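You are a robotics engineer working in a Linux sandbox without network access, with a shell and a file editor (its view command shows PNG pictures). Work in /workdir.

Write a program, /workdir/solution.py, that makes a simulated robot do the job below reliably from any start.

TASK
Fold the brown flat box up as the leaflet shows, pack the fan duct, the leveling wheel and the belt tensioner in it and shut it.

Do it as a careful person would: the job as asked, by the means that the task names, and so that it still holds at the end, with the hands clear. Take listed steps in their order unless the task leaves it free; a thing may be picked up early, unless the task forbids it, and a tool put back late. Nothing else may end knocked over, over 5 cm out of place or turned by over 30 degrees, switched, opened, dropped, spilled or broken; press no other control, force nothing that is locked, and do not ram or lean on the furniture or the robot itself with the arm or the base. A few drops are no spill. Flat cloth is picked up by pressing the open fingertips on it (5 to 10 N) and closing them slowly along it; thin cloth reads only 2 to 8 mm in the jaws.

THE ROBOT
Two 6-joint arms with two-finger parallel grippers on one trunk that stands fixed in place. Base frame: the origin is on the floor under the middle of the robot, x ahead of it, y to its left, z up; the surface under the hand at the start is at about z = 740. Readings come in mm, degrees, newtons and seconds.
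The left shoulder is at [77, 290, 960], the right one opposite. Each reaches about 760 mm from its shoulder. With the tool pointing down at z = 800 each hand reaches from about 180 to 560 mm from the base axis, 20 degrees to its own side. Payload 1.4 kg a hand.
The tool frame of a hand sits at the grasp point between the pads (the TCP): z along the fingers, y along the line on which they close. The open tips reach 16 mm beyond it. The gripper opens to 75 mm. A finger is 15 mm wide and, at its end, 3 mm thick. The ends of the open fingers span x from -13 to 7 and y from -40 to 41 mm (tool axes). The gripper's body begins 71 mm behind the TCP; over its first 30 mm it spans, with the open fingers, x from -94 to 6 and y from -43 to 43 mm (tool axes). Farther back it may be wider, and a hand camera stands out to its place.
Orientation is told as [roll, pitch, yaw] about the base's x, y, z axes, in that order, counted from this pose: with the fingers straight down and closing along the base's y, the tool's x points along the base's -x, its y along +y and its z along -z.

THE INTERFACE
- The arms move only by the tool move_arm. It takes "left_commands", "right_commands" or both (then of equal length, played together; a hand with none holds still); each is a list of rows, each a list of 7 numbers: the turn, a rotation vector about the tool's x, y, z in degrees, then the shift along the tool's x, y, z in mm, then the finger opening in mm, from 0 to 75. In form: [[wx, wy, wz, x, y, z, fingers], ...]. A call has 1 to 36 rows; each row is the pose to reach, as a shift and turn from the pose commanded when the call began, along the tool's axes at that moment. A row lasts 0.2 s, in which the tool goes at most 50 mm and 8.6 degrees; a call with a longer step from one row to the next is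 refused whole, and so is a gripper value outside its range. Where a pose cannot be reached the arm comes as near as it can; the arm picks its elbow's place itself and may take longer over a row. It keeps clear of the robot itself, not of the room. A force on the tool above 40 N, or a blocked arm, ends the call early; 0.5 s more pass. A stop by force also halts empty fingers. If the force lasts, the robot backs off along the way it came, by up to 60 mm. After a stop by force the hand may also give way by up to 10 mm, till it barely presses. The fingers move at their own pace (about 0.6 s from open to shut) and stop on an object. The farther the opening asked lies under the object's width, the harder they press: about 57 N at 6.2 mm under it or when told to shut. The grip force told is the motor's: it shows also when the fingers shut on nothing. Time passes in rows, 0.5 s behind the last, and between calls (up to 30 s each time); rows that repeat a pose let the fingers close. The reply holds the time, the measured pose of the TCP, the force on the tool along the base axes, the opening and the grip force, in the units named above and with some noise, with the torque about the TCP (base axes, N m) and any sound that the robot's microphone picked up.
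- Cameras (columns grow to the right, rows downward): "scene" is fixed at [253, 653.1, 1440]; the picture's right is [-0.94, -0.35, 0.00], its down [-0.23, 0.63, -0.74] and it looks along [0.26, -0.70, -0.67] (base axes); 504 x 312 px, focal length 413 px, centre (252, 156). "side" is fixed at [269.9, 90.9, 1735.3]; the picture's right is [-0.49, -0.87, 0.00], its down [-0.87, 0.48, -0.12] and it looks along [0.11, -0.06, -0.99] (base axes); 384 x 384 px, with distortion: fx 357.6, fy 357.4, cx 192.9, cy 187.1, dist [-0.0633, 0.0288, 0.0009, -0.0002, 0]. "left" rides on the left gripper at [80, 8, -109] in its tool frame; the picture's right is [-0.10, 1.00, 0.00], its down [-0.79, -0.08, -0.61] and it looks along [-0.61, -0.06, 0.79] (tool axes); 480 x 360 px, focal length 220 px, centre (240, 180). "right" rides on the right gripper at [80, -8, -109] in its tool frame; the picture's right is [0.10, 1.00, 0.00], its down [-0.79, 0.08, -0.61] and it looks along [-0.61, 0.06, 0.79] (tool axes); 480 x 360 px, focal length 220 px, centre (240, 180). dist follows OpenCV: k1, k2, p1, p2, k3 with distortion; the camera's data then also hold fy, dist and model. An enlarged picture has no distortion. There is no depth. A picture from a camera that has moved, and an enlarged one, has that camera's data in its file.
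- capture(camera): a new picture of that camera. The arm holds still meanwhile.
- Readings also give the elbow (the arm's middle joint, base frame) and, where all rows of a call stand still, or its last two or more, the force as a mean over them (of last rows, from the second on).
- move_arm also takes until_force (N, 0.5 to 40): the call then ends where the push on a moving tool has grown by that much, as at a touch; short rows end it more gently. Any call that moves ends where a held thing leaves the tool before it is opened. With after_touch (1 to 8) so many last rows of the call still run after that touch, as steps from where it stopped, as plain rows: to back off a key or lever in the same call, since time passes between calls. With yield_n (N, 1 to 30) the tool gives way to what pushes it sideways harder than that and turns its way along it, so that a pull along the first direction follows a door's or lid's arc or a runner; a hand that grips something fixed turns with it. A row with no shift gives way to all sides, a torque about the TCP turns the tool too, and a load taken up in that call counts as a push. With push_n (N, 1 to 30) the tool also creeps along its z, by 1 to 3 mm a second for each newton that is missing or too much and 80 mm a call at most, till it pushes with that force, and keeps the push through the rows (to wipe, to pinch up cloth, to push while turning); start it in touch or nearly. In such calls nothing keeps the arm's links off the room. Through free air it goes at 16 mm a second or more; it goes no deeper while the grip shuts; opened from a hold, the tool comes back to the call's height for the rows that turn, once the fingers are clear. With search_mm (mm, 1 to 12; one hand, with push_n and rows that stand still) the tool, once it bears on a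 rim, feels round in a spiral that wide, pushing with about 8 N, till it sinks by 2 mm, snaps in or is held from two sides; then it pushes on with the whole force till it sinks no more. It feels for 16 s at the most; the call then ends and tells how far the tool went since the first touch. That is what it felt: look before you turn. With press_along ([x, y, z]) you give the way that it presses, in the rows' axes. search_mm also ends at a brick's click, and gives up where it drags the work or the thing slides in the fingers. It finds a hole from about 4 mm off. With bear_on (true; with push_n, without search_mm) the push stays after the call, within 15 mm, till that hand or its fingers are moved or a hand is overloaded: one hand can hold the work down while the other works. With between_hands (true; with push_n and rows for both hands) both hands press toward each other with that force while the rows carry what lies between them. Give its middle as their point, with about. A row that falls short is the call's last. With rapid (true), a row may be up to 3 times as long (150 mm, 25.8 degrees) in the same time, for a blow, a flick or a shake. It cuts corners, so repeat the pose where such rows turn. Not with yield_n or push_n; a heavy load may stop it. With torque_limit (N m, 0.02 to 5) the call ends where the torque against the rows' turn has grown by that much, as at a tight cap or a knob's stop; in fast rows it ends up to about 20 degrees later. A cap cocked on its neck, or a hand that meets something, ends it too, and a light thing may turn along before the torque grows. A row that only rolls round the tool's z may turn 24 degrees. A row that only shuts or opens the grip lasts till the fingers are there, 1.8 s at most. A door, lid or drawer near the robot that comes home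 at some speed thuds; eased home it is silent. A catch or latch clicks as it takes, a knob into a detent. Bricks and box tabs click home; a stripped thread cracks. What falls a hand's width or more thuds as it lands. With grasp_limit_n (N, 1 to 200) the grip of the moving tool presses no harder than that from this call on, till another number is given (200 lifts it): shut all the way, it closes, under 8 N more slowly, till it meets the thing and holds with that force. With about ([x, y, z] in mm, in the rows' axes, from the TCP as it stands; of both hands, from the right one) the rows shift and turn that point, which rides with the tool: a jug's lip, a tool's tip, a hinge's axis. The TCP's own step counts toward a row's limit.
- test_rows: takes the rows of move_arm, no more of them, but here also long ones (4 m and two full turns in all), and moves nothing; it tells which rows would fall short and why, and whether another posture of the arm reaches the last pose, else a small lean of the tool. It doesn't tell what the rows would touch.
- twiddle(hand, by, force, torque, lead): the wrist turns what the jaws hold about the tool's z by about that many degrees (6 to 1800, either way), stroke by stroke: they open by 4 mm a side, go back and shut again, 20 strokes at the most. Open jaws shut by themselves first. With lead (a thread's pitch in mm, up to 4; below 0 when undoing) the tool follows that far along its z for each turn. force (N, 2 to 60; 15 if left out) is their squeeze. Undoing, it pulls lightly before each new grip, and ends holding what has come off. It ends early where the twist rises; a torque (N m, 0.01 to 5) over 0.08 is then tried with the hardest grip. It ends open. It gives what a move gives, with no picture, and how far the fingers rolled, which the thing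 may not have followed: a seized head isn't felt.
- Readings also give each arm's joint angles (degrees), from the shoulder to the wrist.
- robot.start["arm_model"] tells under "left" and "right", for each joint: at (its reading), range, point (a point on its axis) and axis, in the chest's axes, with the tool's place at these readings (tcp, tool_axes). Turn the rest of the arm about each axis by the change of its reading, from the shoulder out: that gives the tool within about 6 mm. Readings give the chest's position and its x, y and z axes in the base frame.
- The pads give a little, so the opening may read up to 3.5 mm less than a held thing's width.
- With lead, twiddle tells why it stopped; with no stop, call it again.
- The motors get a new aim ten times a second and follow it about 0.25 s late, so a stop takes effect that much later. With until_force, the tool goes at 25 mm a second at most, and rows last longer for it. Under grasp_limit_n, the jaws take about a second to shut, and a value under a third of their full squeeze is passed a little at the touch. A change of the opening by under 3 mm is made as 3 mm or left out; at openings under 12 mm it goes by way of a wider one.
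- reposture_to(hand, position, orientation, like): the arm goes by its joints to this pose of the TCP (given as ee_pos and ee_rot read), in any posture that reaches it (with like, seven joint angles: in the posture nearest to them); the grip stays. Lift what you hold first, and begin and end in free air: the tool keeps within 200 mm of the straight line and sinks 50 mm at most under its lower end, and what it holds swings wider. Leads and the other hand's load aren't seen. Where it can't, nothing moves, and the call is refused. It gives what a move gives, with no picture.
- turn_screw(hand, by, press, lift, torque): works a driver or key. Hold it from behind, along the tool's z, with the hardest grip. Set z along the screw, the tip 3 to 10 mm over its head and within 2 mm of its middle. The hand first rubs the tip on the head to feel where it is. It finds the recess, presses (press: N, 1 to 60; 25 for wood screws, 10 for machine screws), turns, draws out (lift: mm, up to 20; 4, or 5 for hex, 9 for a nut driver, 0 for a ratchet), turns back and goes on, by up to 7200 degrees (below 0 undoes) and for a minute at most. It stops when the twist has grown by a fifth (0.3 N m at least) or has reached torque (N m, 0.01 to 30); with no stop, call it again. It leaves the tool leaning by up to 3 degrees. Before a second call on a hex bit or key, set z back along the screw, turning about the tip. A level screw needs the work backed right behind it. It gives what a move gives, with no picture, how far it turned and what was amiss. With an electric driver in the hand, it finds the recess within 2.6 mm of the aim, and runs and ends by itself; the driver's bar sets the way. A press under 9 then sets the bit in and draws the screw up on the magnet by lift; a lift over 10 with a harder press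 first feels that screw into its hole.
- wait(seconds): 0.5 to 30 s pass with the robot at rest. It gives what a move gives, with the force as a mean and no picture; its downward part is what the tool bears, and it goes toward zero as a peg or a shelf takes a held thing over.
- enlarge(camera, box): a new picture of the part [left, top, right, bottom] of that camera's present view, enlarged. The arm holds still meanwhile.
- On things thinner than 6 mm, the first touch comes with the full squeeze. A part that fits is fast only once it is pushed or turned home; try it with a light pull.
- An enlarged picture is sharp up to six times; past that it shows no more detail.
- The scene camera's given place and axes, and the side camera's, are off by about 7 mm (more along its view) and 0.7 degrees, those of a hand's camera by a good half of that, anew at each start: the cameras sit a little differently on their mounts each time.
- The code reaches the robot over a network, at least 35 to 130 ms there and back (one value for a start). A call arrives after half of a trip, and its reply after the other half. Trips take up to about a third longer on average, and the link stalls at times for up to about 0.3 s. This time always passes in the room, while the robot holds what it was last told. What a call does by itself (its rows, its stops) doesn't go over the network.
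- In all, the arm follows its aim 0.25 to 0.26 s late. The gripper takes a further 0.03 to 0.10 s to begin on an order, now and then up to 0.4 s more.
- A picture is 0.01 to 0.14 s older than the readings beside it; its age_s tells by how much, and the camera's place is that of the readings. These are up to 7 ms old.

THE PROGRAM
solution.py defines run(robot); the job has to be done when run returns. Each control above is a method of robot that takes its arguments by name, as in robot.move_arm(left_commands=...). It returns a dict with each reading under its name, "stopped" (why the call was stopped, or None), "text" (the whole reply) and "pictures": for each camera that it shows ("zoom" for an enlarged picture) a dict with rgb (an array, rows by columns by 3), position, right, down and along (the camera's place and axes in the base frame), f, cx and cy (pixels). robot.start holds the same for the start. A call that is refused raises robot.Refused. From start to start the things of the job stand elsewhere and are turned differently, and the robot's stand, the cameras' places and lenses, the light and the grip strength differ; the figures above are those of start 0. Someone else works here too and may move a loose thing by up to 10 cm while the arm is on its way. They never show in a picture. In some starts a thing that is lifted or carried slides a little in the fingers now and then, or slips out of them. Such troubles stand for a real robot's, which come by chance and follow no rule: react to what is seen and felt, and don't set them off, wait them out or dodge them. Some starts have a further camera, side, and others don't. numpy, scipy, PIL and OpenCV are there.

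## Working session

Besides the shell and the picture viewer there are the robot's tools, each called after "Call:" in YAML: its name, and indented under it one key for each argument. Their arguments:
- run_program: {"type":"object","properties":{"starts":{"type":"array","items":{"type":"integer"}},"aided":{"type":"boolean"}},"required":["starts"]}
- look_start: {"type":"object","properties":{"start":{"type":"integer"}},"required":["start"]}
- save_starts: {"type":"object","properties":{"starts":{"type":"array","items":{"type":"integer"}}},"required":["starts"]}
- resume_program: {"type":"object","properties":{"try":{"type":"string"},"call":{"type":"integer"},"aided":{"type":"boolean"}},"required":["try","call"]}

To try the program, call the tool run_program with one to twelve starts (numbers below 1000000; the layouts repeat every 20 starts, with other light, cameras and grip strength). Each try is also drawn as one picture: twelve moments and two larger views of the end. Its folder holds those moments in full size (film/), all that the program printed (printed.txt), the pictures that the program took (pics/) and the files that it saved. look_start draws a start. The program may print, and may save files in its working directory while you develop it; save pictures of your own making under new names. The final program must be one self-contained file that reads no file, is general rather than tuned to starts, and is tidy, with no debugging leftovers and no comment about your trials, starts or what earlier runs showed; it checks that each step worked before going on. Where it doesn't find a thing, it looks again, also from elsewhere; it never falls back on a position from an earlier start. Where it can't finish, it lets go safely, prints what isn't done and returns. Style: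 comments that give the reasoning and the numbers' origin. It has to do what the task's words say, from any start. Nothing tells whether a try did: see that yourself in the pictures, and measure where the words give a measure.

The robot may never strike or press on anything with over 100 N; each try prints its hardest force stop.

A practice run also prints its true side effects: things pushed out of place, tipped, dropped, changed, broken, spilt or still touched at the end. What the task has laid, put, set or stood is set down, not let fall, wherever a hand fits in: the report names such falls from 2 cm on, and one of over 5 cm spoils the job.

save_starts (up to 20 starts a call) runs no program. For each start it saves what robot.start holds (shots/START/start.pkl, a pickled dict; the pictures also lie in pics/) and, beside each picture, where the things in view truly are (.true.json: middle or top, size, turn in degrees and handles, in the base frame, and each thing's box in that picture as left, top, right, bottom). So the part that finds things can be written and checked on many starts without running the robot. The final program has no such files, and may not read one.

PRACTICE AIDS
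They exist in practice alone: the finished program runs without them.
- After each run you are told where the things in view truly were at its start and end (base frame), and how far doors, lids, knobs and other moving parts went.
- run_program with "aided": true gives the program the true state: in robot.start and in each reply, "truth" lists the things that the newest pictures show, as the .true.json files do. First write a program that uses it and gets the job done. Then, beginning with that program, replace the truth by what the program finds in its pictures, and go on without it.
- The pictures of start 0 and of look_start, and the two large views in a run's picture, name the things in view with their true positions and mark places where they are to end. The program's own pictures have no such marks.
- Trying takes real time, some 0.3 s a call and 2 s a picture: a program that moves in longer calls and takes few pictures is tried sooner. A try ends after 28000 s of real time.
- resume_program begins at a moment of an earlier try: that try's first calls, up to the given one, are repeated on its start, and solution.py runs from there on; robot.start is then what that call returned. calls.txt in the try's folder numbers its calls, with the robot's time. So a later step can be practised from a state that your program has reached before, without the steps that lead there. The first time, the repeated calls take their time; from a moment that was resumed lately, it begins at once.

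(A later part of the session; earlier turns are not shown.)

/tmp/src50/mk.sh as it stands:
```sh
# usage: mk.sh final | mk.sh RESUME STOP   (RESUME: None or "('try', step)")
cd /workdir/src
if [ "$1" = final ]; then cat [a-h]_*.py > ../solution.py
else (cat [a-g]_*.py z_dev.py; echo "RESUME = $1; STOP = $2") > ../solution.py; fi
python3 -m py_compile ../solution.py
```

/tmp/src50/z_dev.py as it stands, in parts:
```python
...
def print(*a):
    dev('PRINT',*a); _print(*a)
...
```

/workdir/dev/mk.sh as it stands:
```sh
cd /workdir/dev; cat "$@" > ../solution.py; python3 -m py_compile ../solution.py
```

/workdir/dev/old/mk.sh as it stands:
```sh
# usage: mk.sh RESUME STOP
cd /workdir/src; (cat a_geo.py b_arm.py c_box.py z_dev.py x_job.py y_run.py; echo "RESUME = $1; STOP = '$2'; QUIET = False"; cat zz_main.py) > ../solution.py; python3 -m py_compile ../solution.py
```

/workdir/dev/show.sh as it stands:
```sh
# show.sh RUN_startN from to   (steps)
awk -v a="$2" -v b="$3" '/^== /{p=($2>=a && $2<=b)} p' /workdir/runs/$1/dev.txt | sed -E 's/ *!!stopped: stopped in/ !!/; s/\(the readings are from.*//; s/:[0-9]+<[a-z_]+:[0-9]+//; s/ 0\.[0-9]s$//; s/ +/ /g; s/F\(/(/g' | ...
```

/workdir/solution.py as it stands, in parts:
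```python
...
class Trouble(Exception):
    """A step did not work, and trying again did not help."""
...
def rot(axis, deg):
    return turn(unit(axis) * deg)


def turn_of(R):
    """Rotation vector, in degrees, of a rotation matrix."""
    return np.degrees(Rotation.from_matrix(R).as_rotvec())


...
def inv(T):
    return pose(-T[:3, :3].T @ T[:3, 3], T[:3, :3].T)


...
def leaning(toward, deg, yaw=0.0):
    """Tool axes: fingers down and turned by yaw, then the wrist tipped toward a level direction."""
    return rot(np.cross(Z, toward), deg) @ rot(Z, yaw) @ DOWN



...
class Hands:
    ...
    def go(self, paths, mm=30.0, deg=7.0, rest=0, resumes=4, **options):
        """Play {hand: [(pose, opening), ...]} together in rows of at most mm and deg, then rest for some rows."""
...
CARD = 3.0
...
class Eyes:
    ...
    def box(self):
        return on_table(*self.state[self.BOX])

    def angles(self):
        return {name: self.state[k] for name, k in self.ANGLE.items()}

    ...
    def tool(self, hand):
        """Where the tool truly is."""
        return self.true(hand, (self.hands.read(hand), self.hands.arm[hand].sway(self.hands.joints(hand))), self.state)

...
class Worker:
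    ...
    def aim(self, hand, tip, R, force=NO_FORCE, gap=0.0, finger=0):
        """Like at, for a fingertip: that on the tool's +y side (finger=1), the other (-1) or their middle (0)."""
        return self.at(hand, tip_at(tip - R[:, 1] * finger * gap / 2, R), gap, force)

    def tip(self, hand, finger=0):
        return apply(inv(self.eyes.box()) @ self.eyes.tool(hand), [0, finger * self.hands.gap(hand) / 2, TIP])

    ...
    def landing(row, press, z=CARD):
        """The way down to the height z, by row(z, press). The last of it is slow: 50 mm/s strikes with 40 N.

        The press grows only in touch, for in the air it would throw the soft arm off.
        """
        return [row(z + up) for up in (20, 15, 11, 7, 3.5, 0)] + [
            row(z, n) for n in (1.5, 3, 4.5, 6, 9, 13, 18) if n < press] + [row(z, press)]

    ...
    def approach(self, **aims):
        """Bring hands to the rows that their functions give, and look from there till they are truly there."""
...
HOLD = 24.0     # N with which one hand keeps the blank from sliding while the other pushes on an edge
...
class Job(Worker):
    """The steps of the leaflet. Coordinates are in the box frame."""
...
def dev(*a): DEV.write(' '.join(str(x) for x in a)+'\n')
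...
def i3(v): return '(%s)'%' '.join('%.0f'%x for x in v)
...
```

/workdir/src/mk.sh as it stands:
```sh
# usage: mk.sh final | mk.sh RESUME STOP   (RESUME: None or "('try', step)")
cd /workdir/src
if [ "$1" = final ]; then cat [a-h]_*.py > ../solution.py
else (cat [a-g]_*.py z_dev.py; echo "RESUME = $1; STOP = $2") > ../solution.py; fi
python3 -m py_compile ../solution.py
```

```bash
cd /workdir; for s in 5 6 20 31; do echo "#### $s"; grep "^mount" runs/060_start$s/dev.txt | cut -c1-100; sh dev/show.sh 060_start$s 8 8 120 | grep -E "steer|1229|1228|1230|PRINT" | cut -d' ' -f4- | sed -E 's/^L\([^)]*\) g0 \([^)]*\) //' | head -22; done
```

```text
#### 5
mount {'left': array([-2.3,  2.2,  0.6]), 'right': array([ 2.5,  2.6, -2.5])} tray 1106
R(-67 -6 67) g50 (2 -3 0) | box(369 162 85 0)
R(-81 -2 58) g50 (-6 5 0) 
front wall: not yet
R(-117 0 46) g51 (-7 -2 1) | IW 13 WT 14 FW 13
R(-103 0 54) g51 (-9 3 2) | WT 38 FW 11
#### 6
mount {'left': array([0.2, 0.5, 6.6]), 'right': array([ 1.1, -0.4,  3. ])} tray 1177
R(-71 -4 59) g51 (0 0 -1) | box(372 158 84 0)
R(-84 -2 59) g51 (-0 1 -3) | box(372 157 84 0)
front wall: not yet
R(-72 -5 59) g51 (1 -1 -1) | box(372 158 84 0)
R(-84 -3 60) g51 (-1 1 -0) | box(372 157 84 0)
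front wall: not yet
R(-70 -6 60) g51 (2 -2 -1) | box(371 158 84 0)
R(-85 -2 58) g51 (-3 3 0) 
front wall: not yet
R(-118 -1 45) g52 (-14 6 2) | IW 13 WT 14 FW 12
R(-103 -0 54) g51 (-13 6 4) | WT 36
#### 20
mount {'left': array([-3.6, -1.8, -2.2]), 'right': array([-1.5, -0.9, -7.9])} tray 1070
R(-72 -4 61) g49 (-1 2 -2) 
R(-83 -3 60) g49 (-0 -0 -2) 
front wall: not yet
R(-71 -5 63) g49 (-4 5 -0) | box(375 155 85 0)
R(-85 -4 58) g49 (-5 6 -0) | box(375 154 85 0)
front wall: not yet
R(-120 1 44) g50 (-13 1 1) | IW 13 WT 14 FW 12
R(-69 -3 62) g49 (-1 2 1) | FW -0 WT 6 IW -2
front wall: not yet
R(-107 -0 50) g49 (-8 1 0) | IW 14 WT 40 FW 6
R(-95 -1 55) g49 (-4 1 0) | IW 10 WT 56 FW 11
#### 31
mount {'left': array([-1.3, -0.6,  1.5]), 'right': array([ 1.6,  0. , -4.7])} tray 762
R(-79 3 55) g50 (5 -3 -2) 
R(-89 -0 58) g50 (-2 3 -1) 
front wall: not yet
R(-118 1 47) g50 (-9 1 1) | IW 12 WT 14 FW 13
R(-118 2 45) g50 (-11 1 2) 
R(-121 2 35) g50 (-8 -1 3) | FW 7
R(-122 1 31) g51 (-11 -0 3) | WT 12
R(-120 1 33) g51 (-11 -1 2) 
R(-118 1 36) g51 (-15 2 3) | WT 14
R(-118 1 36) g51 (-9 -3 2) 
front wall: not yet
R(-117 1 49) g50 (-15 5 1) | box(373 243 83 0) IW 13 WT 14 FW 15
R(-119 1 42) g50 (-9 1 2) | FW 11
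R(-121 1 34) g50 (-12 1 2) | WT 12 FW 7
R(-121 1 33) g51 (-16 3 2) 
R(-120 0 35) g51 (-6 -4 2) 
R(-118 1 37) g51 (-10 -2 4) | WT 15
R(-118 1 38) g51 (-8 -2 3) 
front wall: not yet
R(-120 2 43) g50 (-7 -1 1) | IW 11 WT 12 FW 12
R(-118 2 46) g50 (-10 1 3) 
R(-120 2 37) g50 (-6 -3 3) | FW 8
```

```bash
cd /workdir; grep "^mount" runs/060_start15/dev.txt | cut -c1-100; sh dev/show.sh 060_start15 0 1 160 | head -44
```

```text
mount {'left': array([ 3.2, -2.1, -8.8]), 'right': array([ 0.3, -2.5, -1. ])} tray 1109
== 0 start the left side (call 8)
 10 9 travel L(2 95 71) g0 (4 -1 -1) R(1 -96 73) g0 (-1 -2 0) 
 12 LOOK lr [sc 251 n 274 sh 0.93 su 3] at(325 118 3) err(7 3 -1)
 13 13 drag L(2 98 3) g0 (-2 -0 14) R(-0 -98 1) g0 (2 -0 14) | box(318 113 4 0)
 14 16 drag L(7 123 3) g0 (-6 3 13) R(0 -75 1) g0 (3 -0 12) | box(319 136 3 0)
 15 17 drag L(7 123 3) g0 (-9 1 12) R(0 -75 1) g0 (2 0 13) 
 16 19 drag L(3 96 69) g0 (0 -0 -1) R(-0 -98 67) g0 (2 2 -2) 
 18 LOOK lr [sc 256 n 276 sh 0.93 su 1] at(326 140 2) err(7 4 -1)
 19 20 travel L(0 97 69) g0 (1 -0 1) R(-0 -118 77) g50 (-6 -4 0) 
 21 LOOK lr [sc 268 n 294 sh 0.92 su 0] at(326 140 2) err(7 4 -1)
 22 25 start_side:1133 L(2 98 2) g0 (0 -0 23) R(1 -114 6) g50 (2 1 7) 
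 23 27 start_side:1134 L(1 97 3) g0 (0 4 24) R(0 -96 7) g51 (-5 -14 5) 
 24 32 start_side:1136 R(-2 25 155) g50 (-4 -5 -1) | box(320 135 3 2) LS 2 RS 11
 25 36 start_side:1137 L(1 97 3) g0 (0 4 23) 
 26 39 start_side:1138 R(-1 -115 57) g50 (-4 -2 0) 
 27 41 start_side:1139 L(-2 95 70) g0 (1 1 -1) R(-1 -117 71) g50 (-1 0 -1) | box(319 135 3 0) LS 9
 29 LOOK lr [sc 252 n 277 sh 0.92 su 3] at(325 139 2) err(6 4 -1) LS 10/9 LW 3/1 RS 9/11
== 1 start the right side (call 29)
 30 43 travel L(-1 116 75) g50 (1 1 -0) R(1 -96 67) g0 (1 1 -1) 
 32 LOOK rl [sc 255 n 279 sh 0.92 su 1] at(325 139 2) err(6 4 -1)
 33 47 start_side:1133 L(1 115 6) g50 (0 -0 4) R(-1 -100 -2) g0 (-1 -1 24) | box(319 135 3 2) RS 2
 34 49 start_side:1134 L(2 92 7) g51 (-3 12 5) R(-1 -97 -1) g0 (-2 -4 24) | box(319 135 3 0) LS 18 RS -0
 35 54 start_side:1136 L(6 -21 167) g50 (-3 1 -1) | box(319 135 3 2) LS 32
 36 57 start_side:1137 R(-1 -97 -1) g0 (-1 -4 23) 
 37 60 start_side:1138 L(-2 114 58) g50 (2 -1 -2) 
 38 62 start_side:1139 L(-1 116 72) g50 (-0 -0 0) R(-2 -96 68) g0 (0 -0 -2) | box(319 136 3 0) RS 8
 40 LOOK lr [sc 245 n 272 sh 0.91 su 10] at(324 140 2) err(6 3 -1) LS 32/32 RS 8/8 RW 2/1
PRINT start the right side: not yet
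 41 63 travel L(-1 115 73) g50 (-1 -1 -2) R(-1 -97 68) g0 (0 1 -1) 
 43 LOOK rl [sc 248 n 272 sh 0.91 su 0] at(324 140 2) err(6 4 -1)
 44 67 start_side:1133 L(2 114 6) g50 (1 0 6) R(-3 -99 -1) g0 (-1 -3 24) | box(319 136 3 1) RS 1
 45 69 start_side:1134 L(4 68 10) g50 (-0 4 5) R(-2 -97 -0) g0 (1 -5 22) | box(319 136 3 0) LS 56
 46 74 start_side:1136 L(4 -21 169) g50 (-2 2 -1) | box(319 136 3 2) LS 34
 47 78 start_side:1137 R(-2 -97 -0) g0 (-0 -4 24) 
 48 80 start_side:1138 L(2 116 60) g50 (1 -1 -2) 
 49 82 start_side:1139 L(-1 117 73) g50 (0 0 -1) R(-3 -97 68) g0 (1 0 -1) | box(319 136 3 0) RS 7
 51 LOOK lr [sc 241 n 269 sh 0.90 su 2] at(325 140 2) err(6 4 -1) LS 34/34 RS 8/7 RW 3/1
PRINT start the right side: not yet
 52 84 travel L(-1 117 73) g50 (0 0 0) R(-1 -96 70) g0 (-1 -2 -0) 
 54 LOOK rl [sc 240 n 269 sh 0.90 su 0] at(325 141 2) err(6 4 -1)
 55 88 start_side:1133 L(2 115 6) g50 (-0 -0 6) R(-3 -100 -2) g0 (-0 1 24) | box(319 136 3 1) RS 1
 56 90 start_side:1134 L(4 68 11) g50 (-1 4 2) R(-2 -97 0) g0 (0 -5 24) | box(319 136 3 0) LS 56
 57 94 start_side:1136 L(5 -21 168) g50 (-3 2 -2) | box(319 136 3 1) LS 34
 58 98 start_side:1137 R(-2 -96 0) g0 (0 -4 24) 
```

```bash
cd /workdir; for s in 057_start14 057_start1 057_start7 057_start4 057_start8 057_start10 057_start17 057_start19 060_start3 060_start5 060_start6 060_start34 060_start20 060_start31 060_start32; do echo "$s: $(sh dev/show.sh $s 0 1 200 | grep -E "start_side:113[3456]" | sed -E 's/^[0-9]+ [0-9]+ start_side:([0-9]+)/\1/; s/[LR]\([^)]*\) g0 \([^)]*\) //; s/g5[0-9] //; s/g49 //; s/box\([0-9]+ [0-9]+ [-0-9]+ ([0-9]+)\)/t\1/; s/ (FW|LW|RW|LID|LF|WT|IW|LBE|RBE|LFE|RFE) -?[0-9]+//g' | grep -E "R\(|L\(" | awk 'NR%3!=1' | cut -d' ' -f2- | tr '\n' ';')"; done | cut -c1-260
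```

```text
057_start14: 28 40 start_side:1135 R(-2 -14 162) (-2 -11 4) | t49 LS 49 RS 14 BW 16;38 56 start_side:1133 L(2 90 7) (-5 8 6) ;
057_start1: 22 33 start_side:1135 R(-1 -6 165) (2 -1 4) | t42 LS 42 RS 60 BW 12;
057_start7: 28 38 start_side:1135 R(-3 11 156) (-3 -3 -2) | t2 LS 2 RS 7;38 54 start_side:1133 L(4 89 7) (2 10 3) | t0 LS 20 RS -0;
057_start4: 26 34 start_side:1135 R(1 -22 165) (-4 -15 4) | t48 LS 48 RS 14 BW 15;36 50 start_side:1133 L(2 91 8) (-2 12 6) ;
057_start8: 22 37 start_side:1135 R(-0 -21 164) (-7 -15 4) | t47 LS 47 RS 15 BW 15;32 53 start_side:1133 L(1 91 6) (-1 13 6) ;
057_start10: 22 32 start_side:1135 R(-2 -22 165) (-2 -11 6) | t48 LS 47 RS 14 BW 15;32 48 start_side:1133 L(1 91 6) (2 10 3) ;
057_start17: 22 35 start_side:1135 R(-1 -16 160) (8 0 6) | t42 LS 42 RS 44 BW 12;
057_start19: 22 32 start_side:1135 R(0 -24 160) (1 -9 6) | t45 LS 44 RS 22 BW 14;
060_start3: 27 31 start_side:1134 R(1 -95 8) (6 -7 2) ;28 36 start_side:1136 R(-1 -20 166) (-5 -15 4) | t48 LS 48 RS 15 BW 15;38 51 start_side:1134 L(3 88 7) (1 11 3) | t0 LS 24;39 56 start_side:1136 L(2 -5 162) (-5 5 -3) | t51 RS 50 LS 41 BW 18;
060_start5: 23 28 start_side:1134 R(1 -95 7) (-6 -17 5) ;24 33 start_side:1136 R(0 -19 167) (-6 -15 4) | t48 LS 48 RS 16 BW 15;34 50 start_side:1134 L(1 79 9) (-0 6 3) | t0 LS 43;35 54 start_side:1136 L(-2 -6 160) (-5 7 -4) | t53 RS 52 LS 32 BW 20;
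060_start6: 21 23 start_side:1134 R(0 -95 8) (8 -7 3) ;22 28 start_side:1136 R(-2 -20 166) (-3 -12 5) | t48 LS 48 RS 15 BW 16;32 43 start_side:1134 L(2 83 8) (-4 6 1) | LS 36;33 48 start_side:1136 L(-0 -4 160) (1 3 -1) | t52 RS 51 LS 34 BW 18;
060_start34: 21 29 start_side:1134 R(2 -95 7) (-1 -14 4) ;22 34 start_side:1136 R(1 -21 165) (-1 -11 6) | t48 LS 47 RS 15 BW 15;32 50 start_side:1134 L(1 83 7) (-4 8 5) | t0 LS 35;33 54 start_side:1136 L(-0 -6 159) (-1 4 -2) | t53 RS 51 BW 19;
060_start20: 21 22 start_side:1134 R(-1 -96 8) (-3 -13 4) ;22 27 start_side:1136 R(-2 -21 165) (-4 -12 4) | t48 LS 48 RS 15 BW 15;32 42 start_side:1134 L(2 90 7) (0 11 3) | LS 21;33 47 start_side:1136 L(2 -6 160) (-4 6 -3) | t52 RS 51 LS 36 BW 18;
060_start31: 23 35 start_side:1134 R(-0 -94 8) (-6 -18 2) ;24 39 start_side:1136 R(-2 -18 151) (1 -0 2) | t4 LS 4 RS 12;
060_start32: 32 44 start_side:1134 R(-0 -97 6) (5 -6 3) ;33 49 start_side:1136 R(-2 -22 162) (-2 -12 4) | t47 LS 47 RS 16 BW 15;43 64 start_side:1134 L(2 91 7) (-1 11 3) ;44 69 start_side:1136 L(1 -8 164) (-3 4 -1) | t51 RS 50 LS 53 BW 4;
```

```bash
cd /workdir; sh dev/show.sh 060_start31 0 3 170 | grep -v "travel" | sed -n '7,70p' | sed -E 's/\[sc[^]]*\]//g'
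```

```text
 18 LOOK lr  at(326 217 2) err(-1 2 0)
 21 LOOK lr  at(326 217 2) err(-1 2 0)
 22 32 start_side:1133 L(0 98 2) g0 (-1 -2 24) R(1 -114 7) g50 (1 1 5) 
 23 35 start_side:1134 L(0 96 2) g0 (3 4 21) R(-0 -94 8) g51 (-6 -18 2) 
 24 39 start_side:1136 R(-2 -18 151) g50 (1 -0 2) | box(327 215 2 4) LS 4 RS 12 LW 2
 25 43 start_side:1137 L(0 96 2) g0 (2 4 22) | box(327 215 2 3)
 26 45 start_side:1138 R(-1 -114 58) g50 (7 6 -1) 
 27 47 start_side:1139 L(-0 96 69) g0 (5 1 -2) R(-1 -116 70) g50 (-0 0 -1) | box(326 215 2 0) LS 9
 29 LOOK lr  at(326 217 2) err(0 2 -0) LS 11/9 LW 3/1 RS 11/12
== 1 start the right side (call 29)
== 2 fold the right side up (call 29)
 32 LOOK lr  at(326 216 2) err(0 1 -0)
 33 54 side_up:1157 L(-1 16 2) g0 (1 4 23) R(-0 -124 5) g0 (-2 -4 1) | RS 8
 34 57 steer R(-1 -114 28) g0 (-2 -11 1) | RS 40
 35 59 steer R(-1 -57 31) g0 (2 1 2) | RS 134
 36 60 steer R(-1 -56 27) g0 (2 -0 6) | RS 138 RBE -6 RFE -6
 37 61 steer R(-1 -55 25) g0 (-2 -3 9) | RS 140 RBE -12 RFE -12
 38 65 side_up:1162 L(-1 16 1) g0 (2 3 23) R(-1 -55 25) g0 (-2 -4 10) 
 39 67 side_up:1163 L(-0 17 1) g0 (0 1 22) R(-1 -117 65) g0 (0 0 -1) | RS 82 RBE -1 RFE -1
 40 69 side_up:1165 L(-2 14 69) g0 (-3 -1 -1) 
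 42 LOOK lr  at(326 217 2) err(-0 2 -0) RS 81/82 RFE 0/-1 RBE -0/-1
== 3 fold the left side up (call 42)
 45 LOOK rl  at(325 217 2) err(-0 2 0)
 46 77 side_up:1157 L(-2 123 5) g0 (1 4 1) R(-2 -19 -1) g0 (-2 -6 25) 
 47 79 steer L(-2 115 24) g0 (-4 11 3) | LS 36
 48 81 steer L(-1 107 32) g0 (-5 12 11) | LS 51
 49 82 steer L(0 115 2) g0 (-1 18 5) | box(327 211 1 0) LS 5
 50 83 steer L(1 112 2) g0 (-1 21 1) | box(328 208 1 0)
 51 87 side_up:1162 L(1 112 2) g0 (-1 19 2) R(-1 -26 -1) g0 (0 -9 27) | box(328 207 1 0)
 52 89 side_up:1163 L(-2 116 67) g0 (1 -0 -3) R(-2 -28 -2) g0 (1 -3 27) | LS 19
 53 91 side_up:1165 R(-1 -16 69) g0 (3 3 -0) 
 55 LOOK lr  at(327 210 1) err(-1 3 0) LS 18/19 LFE 1/1 LBE 1/1
 58 LOOK lr  at(327 209 1) err(-1 2 0)
 59 98 start_side L(1 98 1) g0 (1 1 22) R(1 -110 6) g50 (1 1 4) | LS 0 RS 67
 60 101 start_side L(0 98 2) g0 (2 4 20) R(-2 -51 8) g51 (10 -1 3) | box(328 207 1 1) RS 79
 61 105 start_side R(-9 8 105) g50 (-6 -15 0) | box(326 233 0 48) LS 47 FW 2 BW 3 LW 27
 62 109 start_side L(0 97 2) g0 (1 4 22) R(-9 21 111) g50 (-0 -4 1) | box(326 238 0 52) LS 52 LW 34
 63 112 start_side R(-2 -107 59) g50 (5 9 -3) | box(327 209 0 15) LS 15 RS 56 BW 0 LW 16
 64 114 start_side L(-1 95 69) g0 (-2 -2 0) R(-4 -114 73) g50 (-1 -1 -1) | box(326 206 1 0) RS 65 LS 20
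 66 LOOK lr  at(326 203 1) err(-0 -3 0) LS 20/20 LW 2/16 RS 74/65
PRINT fold the left side up: not yet
 71 LOOK lr  at(325 204 1) err(-1 -2 0) RS 73/65
 72 124 drag L(2 99 2) g0 (1 1 13) R(-0 -49 -2) g0 (1 -2 13) | LS -0
 73 127 drag L(4 117 3) g0 (-2 9 14) R(5 -36 -3) g0 (0 3 14) | box(327 223 1 0) FW 0
 74 128 drag L(5 113 3) g0 (-3 8 15) R(5 -39 -3) g0 (-0 3 13) | box(328 220 1 0)
 75 131 drag L(-0 96 67) g0 (0 -0 -0) R(1 -47 67) g0 (1 1 -1) | box(328 219 1 0) LS 9
 77 LOOK lr  at(327 220 1) err(-1 1 0) LS 17/9 RS 73/66
 80 LOOK rl  at(327 220 1) err(-1 1 0) LS 15/9 RS 71/66
 81 138 side_up:1157 L(-2 120 5) g0 (-0 3 0) R(-2 -18 -1) g0 (-2 -6 25) 
 82 140 steer L(-2 108 28) g0 (0 9 4) | box(329 219 1 0) LS 44
 83 142 steer L(-1 103 31) g0 (-3 11 9) | LS 52
 84 143 steer L(-2 116 2) g0 (-2 18 7) | box(329 218 1 0) LS 6
 85 144 steer L(1 126 2) g0 (-1 1 1) !! row 2 (right hand): the force on the tool passed its limit at 40 N 
PRINT fold the left side up: stopped in row 2 (right hand): the force on the tool passed its limit at 40 N 
 86 146 let_go:901 L(-4 125 52) g20 (-0 -1 -2) | box(331 203 0 0) LS 20
 87 147 let_go:901 R(-2 -40 49) g20 (8 8 -1) | box(332 201 0 0)
 91 LOOK lr  at(331 201 0) err(-1 0 0) LS 5/20 LFE 1/0 LBE 1/1
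 95 LOOK lr  at(331 201 1) err(-1 0 1)
 96 160 drag L(1 83 3) g0 (3 1 11) R(2 -47 -1) g0 (1 1 14) 
 97 164 drag L(-1 107 3) g0 (3 8 12) R(2 -25 -2) g0 (2 3 13) | box(332 228 1 0)
 98 165 drag L(-2 107 6) g0 (2 1 0) R(5 -17 5) g0 (0 2 0) !! row 2 (right hand): the arm was blocked (hand on something outside); the commanded pose is now the measured o
PRINT fold the left side up: stopped in row 2 (right hand): the arm was blocked (hand on something outside); the commanded pose is now the measured one
 99 167 let_go:901 L(-3 129 52) g20 (1 -0 -2) | box(332 229 1 0)
100 168 let_go:901 R(-4 -52 44) g20 (-2 -3 -0) | box(331 222 2 0)
```

```bash
cd /workdir; for s in 057_start1 057_start7 057_start4 057_start8 057_start10 057_start17 057_start19 060_start3 060_start5 060_start6 060_start34 060_start20 060_start31 060_start32; do echo "$s: $(sh dev/show.sh $s 8 8 200 | grep -E "start_front:12(29|3[0-5])|steer|start_front:1228" | sed -E 's/^[0-9]+ [0-9]+ //; s/L\([^)]*\) g0 \([^)]*\) //; s/g5[0-9] //; s/g49 //; s/box\([^)]*\)//;s/ \| *$//' | awk '/^start_front/{n++; if(n%2==1) printf "\n   "; printf "%s %s %s %s %s %s; ", $2,$3,$4,$5,$6,$7; k=0} /^steer/{k++; if(k==1){$1=""; printf "%s", $0}}')"; done | grep -v "^$" | cut -c1-200
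```

```text
057_start1: 
   R(-144 -1 7) (-1 1 5); R(-126 2 8) (-13 3 3);  R(-120 1 43) (-9 -0 0) | IW 12 WT 12 FW 10
057_start7: 
   R(-143 0 6) (0 0 4); R(-127 1 8) (-13 2 4);  R(-119 -1 43) (-8 -0 1) | IW 12 WT 13 FW 10
   R(-143 -0 6) (-0 -1 4); R(-125 -1 8) (-12 2 2);  R(-90 -2 52) (-4 1 -2) | IW 10 WT 52 FW 15
057_start4: 
   R(-143 -0 6) (1 -1 6); R(-129 -0 9) (-13 4 4);  R(-121 -1 42) (-6 -2 0) | IW 12 WT 12 FW 10
057_start8: 
   R(-145 0 6) (1 -0 4); R(-127 -1 7) (-15 4 3);  R(-119 -2 43) (-8 -0 2) | IW 13 WT 14 FW 10
057_start10: 
   R(-144 -0 6) (-1 1 4); R(-128 1 7) (-16 5 4);  R(-118 0 46) (-12 2 -0) | IW 13 WT 14 FW 11
057_start17: 
   R(-144 -1 6) (1 -1 4); R(-128 0 7) (-12 2 4);  R(-119 -1 44) (-7 -2 1) | IW 13 WT 14 FW 10
057_start19: 
   R(-145 0 5) (1 0 4); R(-128 -0 7) (-4 -6 2);  R(-120 -1 42) (-10 1 0) | IW 12 WT 13 FW 11
060_start3: 
   R(-144 -0 6) (1 0 6); R(-127 -1 8) (-5 -3 2);  R(-119 -2 43) (-8 -1 1) | IW 12 WT 13 FW 12
060_start5: 
   R(-144 0 7) (-1 2 4); R(-127 1 8) (-9 -1 2);  R(-67 -6 67) (2 -3 0)
   R(-145 -0 6) (0 -1 5); R(-127 1 7) (-13 4 4);  R(-117 0 46) (-7 -2 1) | IW 13 WT 14 FW 13
060_start6: 
   R(-145 -1 6) (-0 -0 6); R(-128 1 8) (-12 3 4);  R(-71 -4 59) (0 0 -1)
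   R(-145 -1 6) (0 0 5); R(-128 1 7) (-12 3 4);  R(-72 -5 59) (1 -1 -1)
   R(-146 -0 5) (-1 1 5); R(-128 1 7) (-5 -6 2);  R(-70 -6 60) (2 -2 -1)
   R(-145 -2 5) (1 -0 5); R(-128 -1 7) (-5 -4 3);  R(-118 -1 45) (-14 6 2) | IW 13 WT 14 FW 12
060_start34: 
   R(-146 1 6) (0 0 6); R(-128 -0 7) (-13 2 4);  R(-118 -1 44) (-9 1 1) | IW 13 WT 14 FW 11
060_start20: 
   R(-144 0 6) (-1 1 5); R(-128 1 8) (-11 2 3);  R(-72 -4 61) (-1 2 -2)
   R(-145 0 6) (2 -3 5); R(-129 1 7) (-6 -5 2);  R(-71 -5 63) (-4 5 -0)
   R(-145 -0 6) (1 -1 5); R(-129 1 7) (-12 3 4);  R(-120 1 44) (-13 1 1) | IW 13 WT 14 FW 12
   R(-144 -1 6) (-1 1 5); R(-128 1 7) (-7 -3 3);  R(-107 -0 50) (-8 1 0) | IW 14 WT 40 FW 6
060_start31: 
   R(-154 1 5) (1 -0 6); R(-128 2 8) (-4 -4 4);  R(-79 3 55) (5 -3 -2)
   R(-154 1 5) (1 -0 6); R(-129 2 7) (-15 5 3);  R(-118 1 47) (-9 1 1) | IW 12 WT 14 FW 13
   R(-155 0 5) (-1 1 6); R(-128 1 7) (-8 -1 4);  R(-117 1 49) (-15 5 1) | IW 13 WT 14 FW 15
   R(-154 1 5) (1 -2 5); R(-129 2 8) (1 -7 3);  R(-120 2 43) (-7 -1 1) | IW 11 WT 12 FW 12
   R(-154 0 5) (1 -1 5); R(-128 0 8) (-14 4 4);  R(-118 -1 47) (-2 -4 2) | IW 12 WT 13 FW 14
060_start32: 
   R(-145 0 5) (1 -1 5); R(-129 -0 6) (-12 1 3);  R(-120 -1 42) (-9 1 1) | IW 12 WT 13 FW 10
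```

```bash
cd /workdir; cat > /tmp/eq.py <<'EOF'
import numpy as np
from scipy.optimize import fsolve
L=[43.2,6.5,41.8]; k=np.array([20.3,19.3,19.3])
def pts(a):
    s=np.radians(np.cumsum(a)); p=[np.array([-66.5,1.5])]
    for l,t in zip(L,s): p.append(p[-1]+l*np.array([-np.cos(t),np.sin(t)]))
    p[-1]=p[-1]-1.0*np.array([np.sin(s[-1]),np.cos(s[-1])])
    return p
for Fx in (9,11,13,15,17,20):
    o=''
    for z in (10,18,26,30,34,38,42):
        def f(v):
            p=pts(v[:3]); r=[p[3]-q for q in p[:3]]
            return [ (d[1]*Fx-d[0]*v[3])-kk*a for d,kk,a in zip(r,k,v[:3])]+[p[3][1]-z]
        v=fsolve(f,[z/4,z/4,z/4,0]); s=v[:3].sum(); e=np.degrees(np.arctan2(v[3],Fx))
        o+=' | z%d x%.0f %2.0f/%4.1f/%4.1f Fz%4.1f mu%.2f'%(z,pts(v[:3])[3][0],*v,np.tan(np.radians(s+e)))
    print(Fx,o)
EOF
python3 /tmp/eq.py | sed 's/ | z10[^|]*//'
```

```text
9 | z18 x-156  6/ 4.9/ 4.4 Fz-0.2 mu0.26 | z26 x-154  9/ 7.3/ 6.6 Fz-0.3 mu0.39 | z30 x-153 11/ 8.6/ 7.7 Fz-0.4 mu0.46 | z34 x-151 12/ 9.8/ 8.8 Fz-0.5 mu0.53 | z38 x-149 14/11.0/ 9.9 Fz-0.5 mu0.62 | z42 x-147 16/12.3/11.0 Fz-0.5 mu0.72
11 | z18 x-156  6/ 5.2/ 4.7 Fz-0.6 mu0.23 | z26 x-154  9/ 7.8/ 7.1 Fz-1.0 mu0.34 | z30 x-153 10/ 9.1/ 8.3 Fz-1.2 mu0.39 | z34 x-151 12/10.4/ 9.5 Fz-1.4 mu0.46 | z38 x-149 13/11.8/10.7 Fz-1.6 mu0.53 | z42 x-147 15/13.2/12.0 Fz-1.8 mu0.60
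13 | z18 x-156  6/ 5.6/ 5.1 Fz-1.1 mu0.21 | z26 x-154  8/ 8.3/ 7.6 Fz-1.7 mu0.30 | z30 x-152 10/ 9.8/ 8.9 Fz-2.0 mu0.36 | z34 x-151 11/11.2/10.3 Fz-2.3 mu0.41 | z38 x-149 13/12.7/11.7 Fz-2.7 mu0.47 | z42 x-146 14/14.3/13.1 Fz-3.0 mu0.54
15 | z18 x-156  5/ 5.9/ 5.5 Fz-1.5 mu0.19 | z26 x-154  8/ 9.0/ 8.3 Fz-2.4 mu0.29 | z30 x-152  9/10.5/ 9.7 Fz-2.9 mu0.33 | z34 x-150 10/12.1/11.3 Fz-3.3 mu0.39 | z38 x-148 12/13.8/12.8 Fz-3.8 mu0.44 | z42 x-146 13/15.6/14.5 Fz-4.4 mu0.50
17 | z18 x-156  5/ 6.4/ 5.9 Fz-2.0 mu0.19 | z26 x-154  7/ 9.7/ 9.1 Fz-3.1 mu0.28 | z30 x-152  8/11.5/10.7 Fz-3.7 mu0.32 | z34 x-150  9/13.3/12.4 Fz-4.4 mu0.37 | z38 x-148 10/15.2/14.3 Fz-5.1 mu0.43 | z42 x-145 11/17.3/16.2 Fz-5.8 mu0.49
20 | z18 x-156  4/ 7.3/ 6.8 Fz-2.8 mu0.18 | z26 x-153  6/11.2/10.6 Fz-4.3 mu0.27 | z30 x-151  6/13.3/12.6 Fz-5.2 mu0.32 | z34 x-149  7/15.5/14.8 Fz-6.1 mu0.37 | z38 x-146  8/18.0/17.2 Fz-7.2 mu0.43 | z42 x-143  8/20.8/20.0 Fz-8.4 mu0.50
```

```bash
cd /workdir; grep "^== 8" runs/060_start6/dev.txt runs/060_start20/dev.txt; cat > dev/x1.py <<'EOF'


def trial_front(self):
    holder = self.holder('left', [25, 25], X, 25, -90)
    first = True
    for lean, ro, ps, press, lift in VARIANTS:
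        R = rot(X, ro) @ rot(Z, ps) @ leaning(-X, lean, -90)
        def finger(x, z, push=0.0, up=0.0):
            return self.aim('right', np.array([x, 0, z]), R, [push, 0, up], 50, -1)
        if first:
            self.approach(left=lambda: holder(70), right=lambda: finger(-170, 70))
            self.go({'left': self.landing(holder, HOLD) + [holder(CARD, HOLD, -5 * X)]})
        first = False
        self.go({'right': self.landing(lambda z, n=0: finger(-170, z, 0, -n), 4, -1)})
        self.go({'right': [finger(-158, -1, 4, -4), finger(-154, -1, press, -4)]}, mm=12)
        o = i3(self.tip('right', -1)); Rt = (inv(self.eyes.box()) @ self.eyes.tool('right'))[:3, :3]
        o += ' rot' + i3(turn_of(Rt @ R.T))
        held = []
        for x, z in ((-155, 3), (-155, 9), (-152, 17), (-148, 25)):
            self.go({'right': [finger(x, z, press, lift)]}, mm=6)
            o += ' ' + i3(self.tip('right', -1)[[0, 2]]) + '%.0f' % self.eyes.robot.angles['wall top']
            held.append(finger(x, z, press / 2, lift))
            if self.tip('right', -1)[0] > -135: held = []; o += ' SLIP'; break
        dev('TRIAL', (lean, ro, ps, press, lift), o)
        self.go({'right': held[::-1] + [finger(-175, 25)] if held else [finger(-150, 45), finger(-175, 30)]}, mm=20)
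    raise Trouble('end')
Job.start_front = trial_front
EOF
sh src/mk.sh "('060_start6', 8)" 8; cat dev/x1.py >> solution.py; echo "VARIANTS=[(12,0,0,11,2),(4,0,0,11,2),(12,-5,-6,11,2),(12,5,6,11,2),(12,0,0,15,-1),(20,0,0,11,2)]*2" >> solution.py
```

```text
runs/060_start6/dev.txt:== 8 start the front wall (call 116)
runs/060_start20/dev.txt:== 8 start the front wall (call 116)
```

Call:
resume_program:
  try: "060_start6"
  call: 116
  aided: true

```text
start 6: the program ran to its end; ended at 344 s after 93 calls; force stops 0; side effects: none; picture: runs/061_start6/film.png
truly, at the start (base frame, mm): brown flat box middle [343.0, 132.0, 741.0], turned -84.0 degrees; fan duct middle [331.0, -127.0, 753.0], turned -74.0 degrees; brown flat box inside top [345.0, 132.0, 743.0], turned -84.0 degrees; leveling wheel middle [410.0, -113.0, 753.0], turned -80.0 degrees; belt tensioner middle [489.0, -100.0, 753.0], turned -88.0 degrees; brown flat box left side middle [333.0, 235.0, 741.0], turned to 0.0 degrees (shut 90.0, open 0.0); brown flat box back wall middle [431.0, 141.0, 741.0], turned to -0.0 degrees (shut 90.0, open 0.0); brown flat box left back ear middle [420.0, 243.0, 741.0], turned to 0.0 degrees (shut 90.0, open 0.0); brown flat box front wall middle [256.0, 123.0, 741.0], turned to -0.0 degrees (shut 90.0, open 0.0); brown flat box left front ear middle [243.0, 225.0, 741.0], turned to -0.0 degrees (shut 90.0, open 0.0); brown flat box wall top middle [231.0, 121.0, 741.0], turned to -0.0 degrees (shut 90.0, open 0.0); brown flat box right side middle [354.0, 29.0, 741.0], turned to 0.0 degrees (shut 90.0, open 0.0); brown flat box right back ear middle [441.0, 39.0, 741.0], turned to 0.0 degrees (shut 90.0, open 0.0); brown flat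 box lid middle [514.0, 149.0, 741.0], turned to -0.0 degrees (shut 90.0, open 0.0); brown flat box inner wall middle [206.0, 118.0, 741.0], turned to 0.0 degrees (shut 90.0, open 0.0); brown flat box left lid wing middle [507.0, 242.0, 741.0], turned to 0.0 degrees (shut 90.0, open 0.0)
truly, at the end (base frame, mm): brown flat box middle [370.0, 160.0, 741.0], turned -5.0 degrees; fan duct middle [331.0, -127.0, 753.0], turned -74.0 degrees; brown flat box inside top [370.0, 161.0, 743.0], turned -5.0 degrees; leveling wheel middle [410.0, -113.0, 753.0], turned -80.0 degrees; belt tensioner middle [489.0, -100.0, 753.0], turned -88.0 degrees; spares tray middle [410.0, -113.0, 744.0], turned -80.0 degrees; brown flat box left lid wing middle [291.0, 340.0, 748.0], turned to 1.1 degrees (shut 90.0, open 0.0); brown flat box lid flap middle [390.0, 408.0, 751.0], turned to -0.0 degrees (shut 90.0, open 0.0); brown flat box lid middle [384.0, 330.0, 747.0], turned to -0.9 degrees (shut 90.0, open 0.0); brown flat box inner wall middle [359.0, 24.0, 754.0], turned to 0.7 degrees (shut 90.0, open 0.0); brown flat box left back ear middle [311.0, 231.0, 769.0], turned to 83.4 degrees (shut 90.0, open 0.0); brown flat box wall top middle [361.0, 47.0, 748.0], turned to 5.3 degrees (shut 90.0, open 0.0); brown flat box back wall middle [377.0, 248.0, 743.0], turned to 3.8 degrees (shut 90.0, open 0.0); brown flat box right lid wing middle [477.0, 325.0, 748.0], turned to 1.2 degrees (shut 90.0, open 0.0); brown flat box front wall middle [363.0, 72.0, 745.0], turned to 8.0 degrees (shut 90.0, open 0.0); brown flat box left front ear middle [302.0, 94.0, 769.0], turned to 73.6 degrees (shut 90.0, open 0.0)
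truly, parts that move: brown flat box left side turns from 90 (shut) to 0 (open) degrees: 0 at the start, 0 to 140.1 on the way, 73.8 at the end; brown flat box back wall turns from 90 (shut) to 0 (open) degrees: -0 at the start, -0 to 18.9 on the way, 3.8 at the end; brown flat box left back ear turns from 90 (shut) to 0 (open) degrees: 0 at the start, -11.9 to 146.8 on the way, 83.4 at the end; brown flat box front wall turns from 90 (shut) to 0 (open) degrees: -0 at the start, -0 to 22.3 on the way, 8 at the end; brown flat box left front ear turns from 90 (shut) to 0 (open) degrees: -0 at the start, -11.9 to 130.5 on the way, 73.6 at the end; brown flat box wall top turns from 90 (shut) to 0 (open) degrees: -0 at the start, -0.7 to 19 on the way, 5.3 at the end; brown flat box right side turns from 90 (shut) to 0 (open) degrees: 0 at the start, -0.1 to 141.7 on the way, 75.7 at the end; brown flat box right back ear turns from 90 (shut) to 0 (open) degrees: 0 at the start, -15.9 to 150.4 on the way, 84.9 at the end
Not done: end.
```

```bash
cd /workdir; grep -E "TRIAL|PRINT" runs/061_start6/dev.txt | cut -c1-200
```

```text
TRIAL (12, 0, 0, 11, 2) (-154 0 2) rot(0 -1 0) (-153 8)0 (-152 16)4 (-150 26)8 (-88 51)-0 SLIP
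TRIAL (4, 0, 0, 11, 2) (-153 0 2) rot(-0 -0 0) (-153 8)1 (-153 14)4 (-151 23)7 (-145 36)13
TRIAL (12, -5, -6, 11, 2) (-153 1 3) rot(-0 -0 1) (-153 8)0 (-153 15)3 (-150 24)8 (-146 35)13
TRIAL (12, 5, 6, 11, 2) (-154 1 3) rot(0 -0 -0) (-154 8)0 (-153 16)4 (-151 26)8 (-146 36)13
TRIAL (12, 0, 0, 15, -1) (-152 -0 3) rot(-0 -1 1) (-152 4)-0 (-152 7)-0 (-151 17)6 (-145 30)14
TRIAL (20, 0, 0, 11, 2) (-153 0 3) rot(0 -0 0) (-152 8)2 (-151 17)5 (-147 27)9 (-142 36)15
TRIAL (12, 0, 0, 11, 2) (-153 0 2) rot(-0 -0 0) (-152 10)1 (-151 16)4 (-150 24)8 (-144 35)13
TRIAL (4, 0, 0, 11, 2) (-153 1 2) rot(0 -0 0) (-152 10)2 (-151 16)4 (-149 26)8 (-144 36)14
TRIAL (12, -5, -6, 11, 2) (-153 1 3) rot(0 -0 1) (-152 9)1 (-152 16)4 (-149 25)8 (-143 37)15
TRIAL (12, 5, 6, 11, 2) (-153 -1 3) rot(-0 -0 -0) (-152 7)1 (-152 16)4 (-149 26)8 (-144 38)13
TRIAL (12, 0, 0, 15, -1) (-151 0 3) rot(-0 -1 1) (-151 5)1 (-151 10)2 (-149 19)7 (-144 31)14
TRIAL (20, 0, 0, 11, 2) (-152 -1 3) rot(-0 -0 0) (-152 8)1 (-150 16)4 (-148 25)8 (-126 44)19 SLIP
PRINT Not done: end.
```

```bash
cd /workdir && ls src dev && wc -l src/*.py && cat src/mk.sh
```

```text
dev:
bot0.py
c1.py
c2.py
cal.py
cal1.py
cal2.py
cal3.py
d1.py
d2.py
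dry.py
e1.py
e2.py
e3.py
e4.py
ex0.py
fake.py
g1.py
g2.py
hue.py
l2.py
l3.py
l4.py
l5.py
lag.py
lay.py
lib0.py
lk.py
mg.py
mk.sh
old
p0.py
p1.py
p2.py
pe.py
plan.py
pt.py
q.py
q2.py
q3.py
reach.py
s1.py
s2.py
s3.py
s4.py
s5.py
s6.py
s7.py
s8.py
show.sh
sub.py
top.py
tr.py
v1.py
v2.py
v3.py
v4.py
v5.py
v6.py
v7.py
v8.py
v9.py
vis.py
x1.py
x_job_48.py
x_job_old43.py

src:
a_geo.py
b_arm.py
c_box.py
d_eyes.py
e_parts.py
f_worker.py
g_job.py
h_run.py
mk.sh
z_dev.py
  106 src/a_geo.py
  183 src/b_arm.py
   89 src/c_box.py
  360 src/d_eyes.py
   77 src/e_parts.py
  275 src/f_worker.py
  532 src/g_job.py
   15 src/h_run.py
  126 src/z_dev.py
 1763 total
# usage: mk.sh final | mk.sh RESUME STOP   (RESUME: None or "('try', step)")
cd /workdir/src
if [ "$1" = final ]; then cat [a-h]_*.py > ../solution.py
else (cat [a-g]_*.py z_dev.py; echo "RESUME = $1; STOP = $2") > ../solution.py; fi
python3 -m py_compile ../solution.py
```

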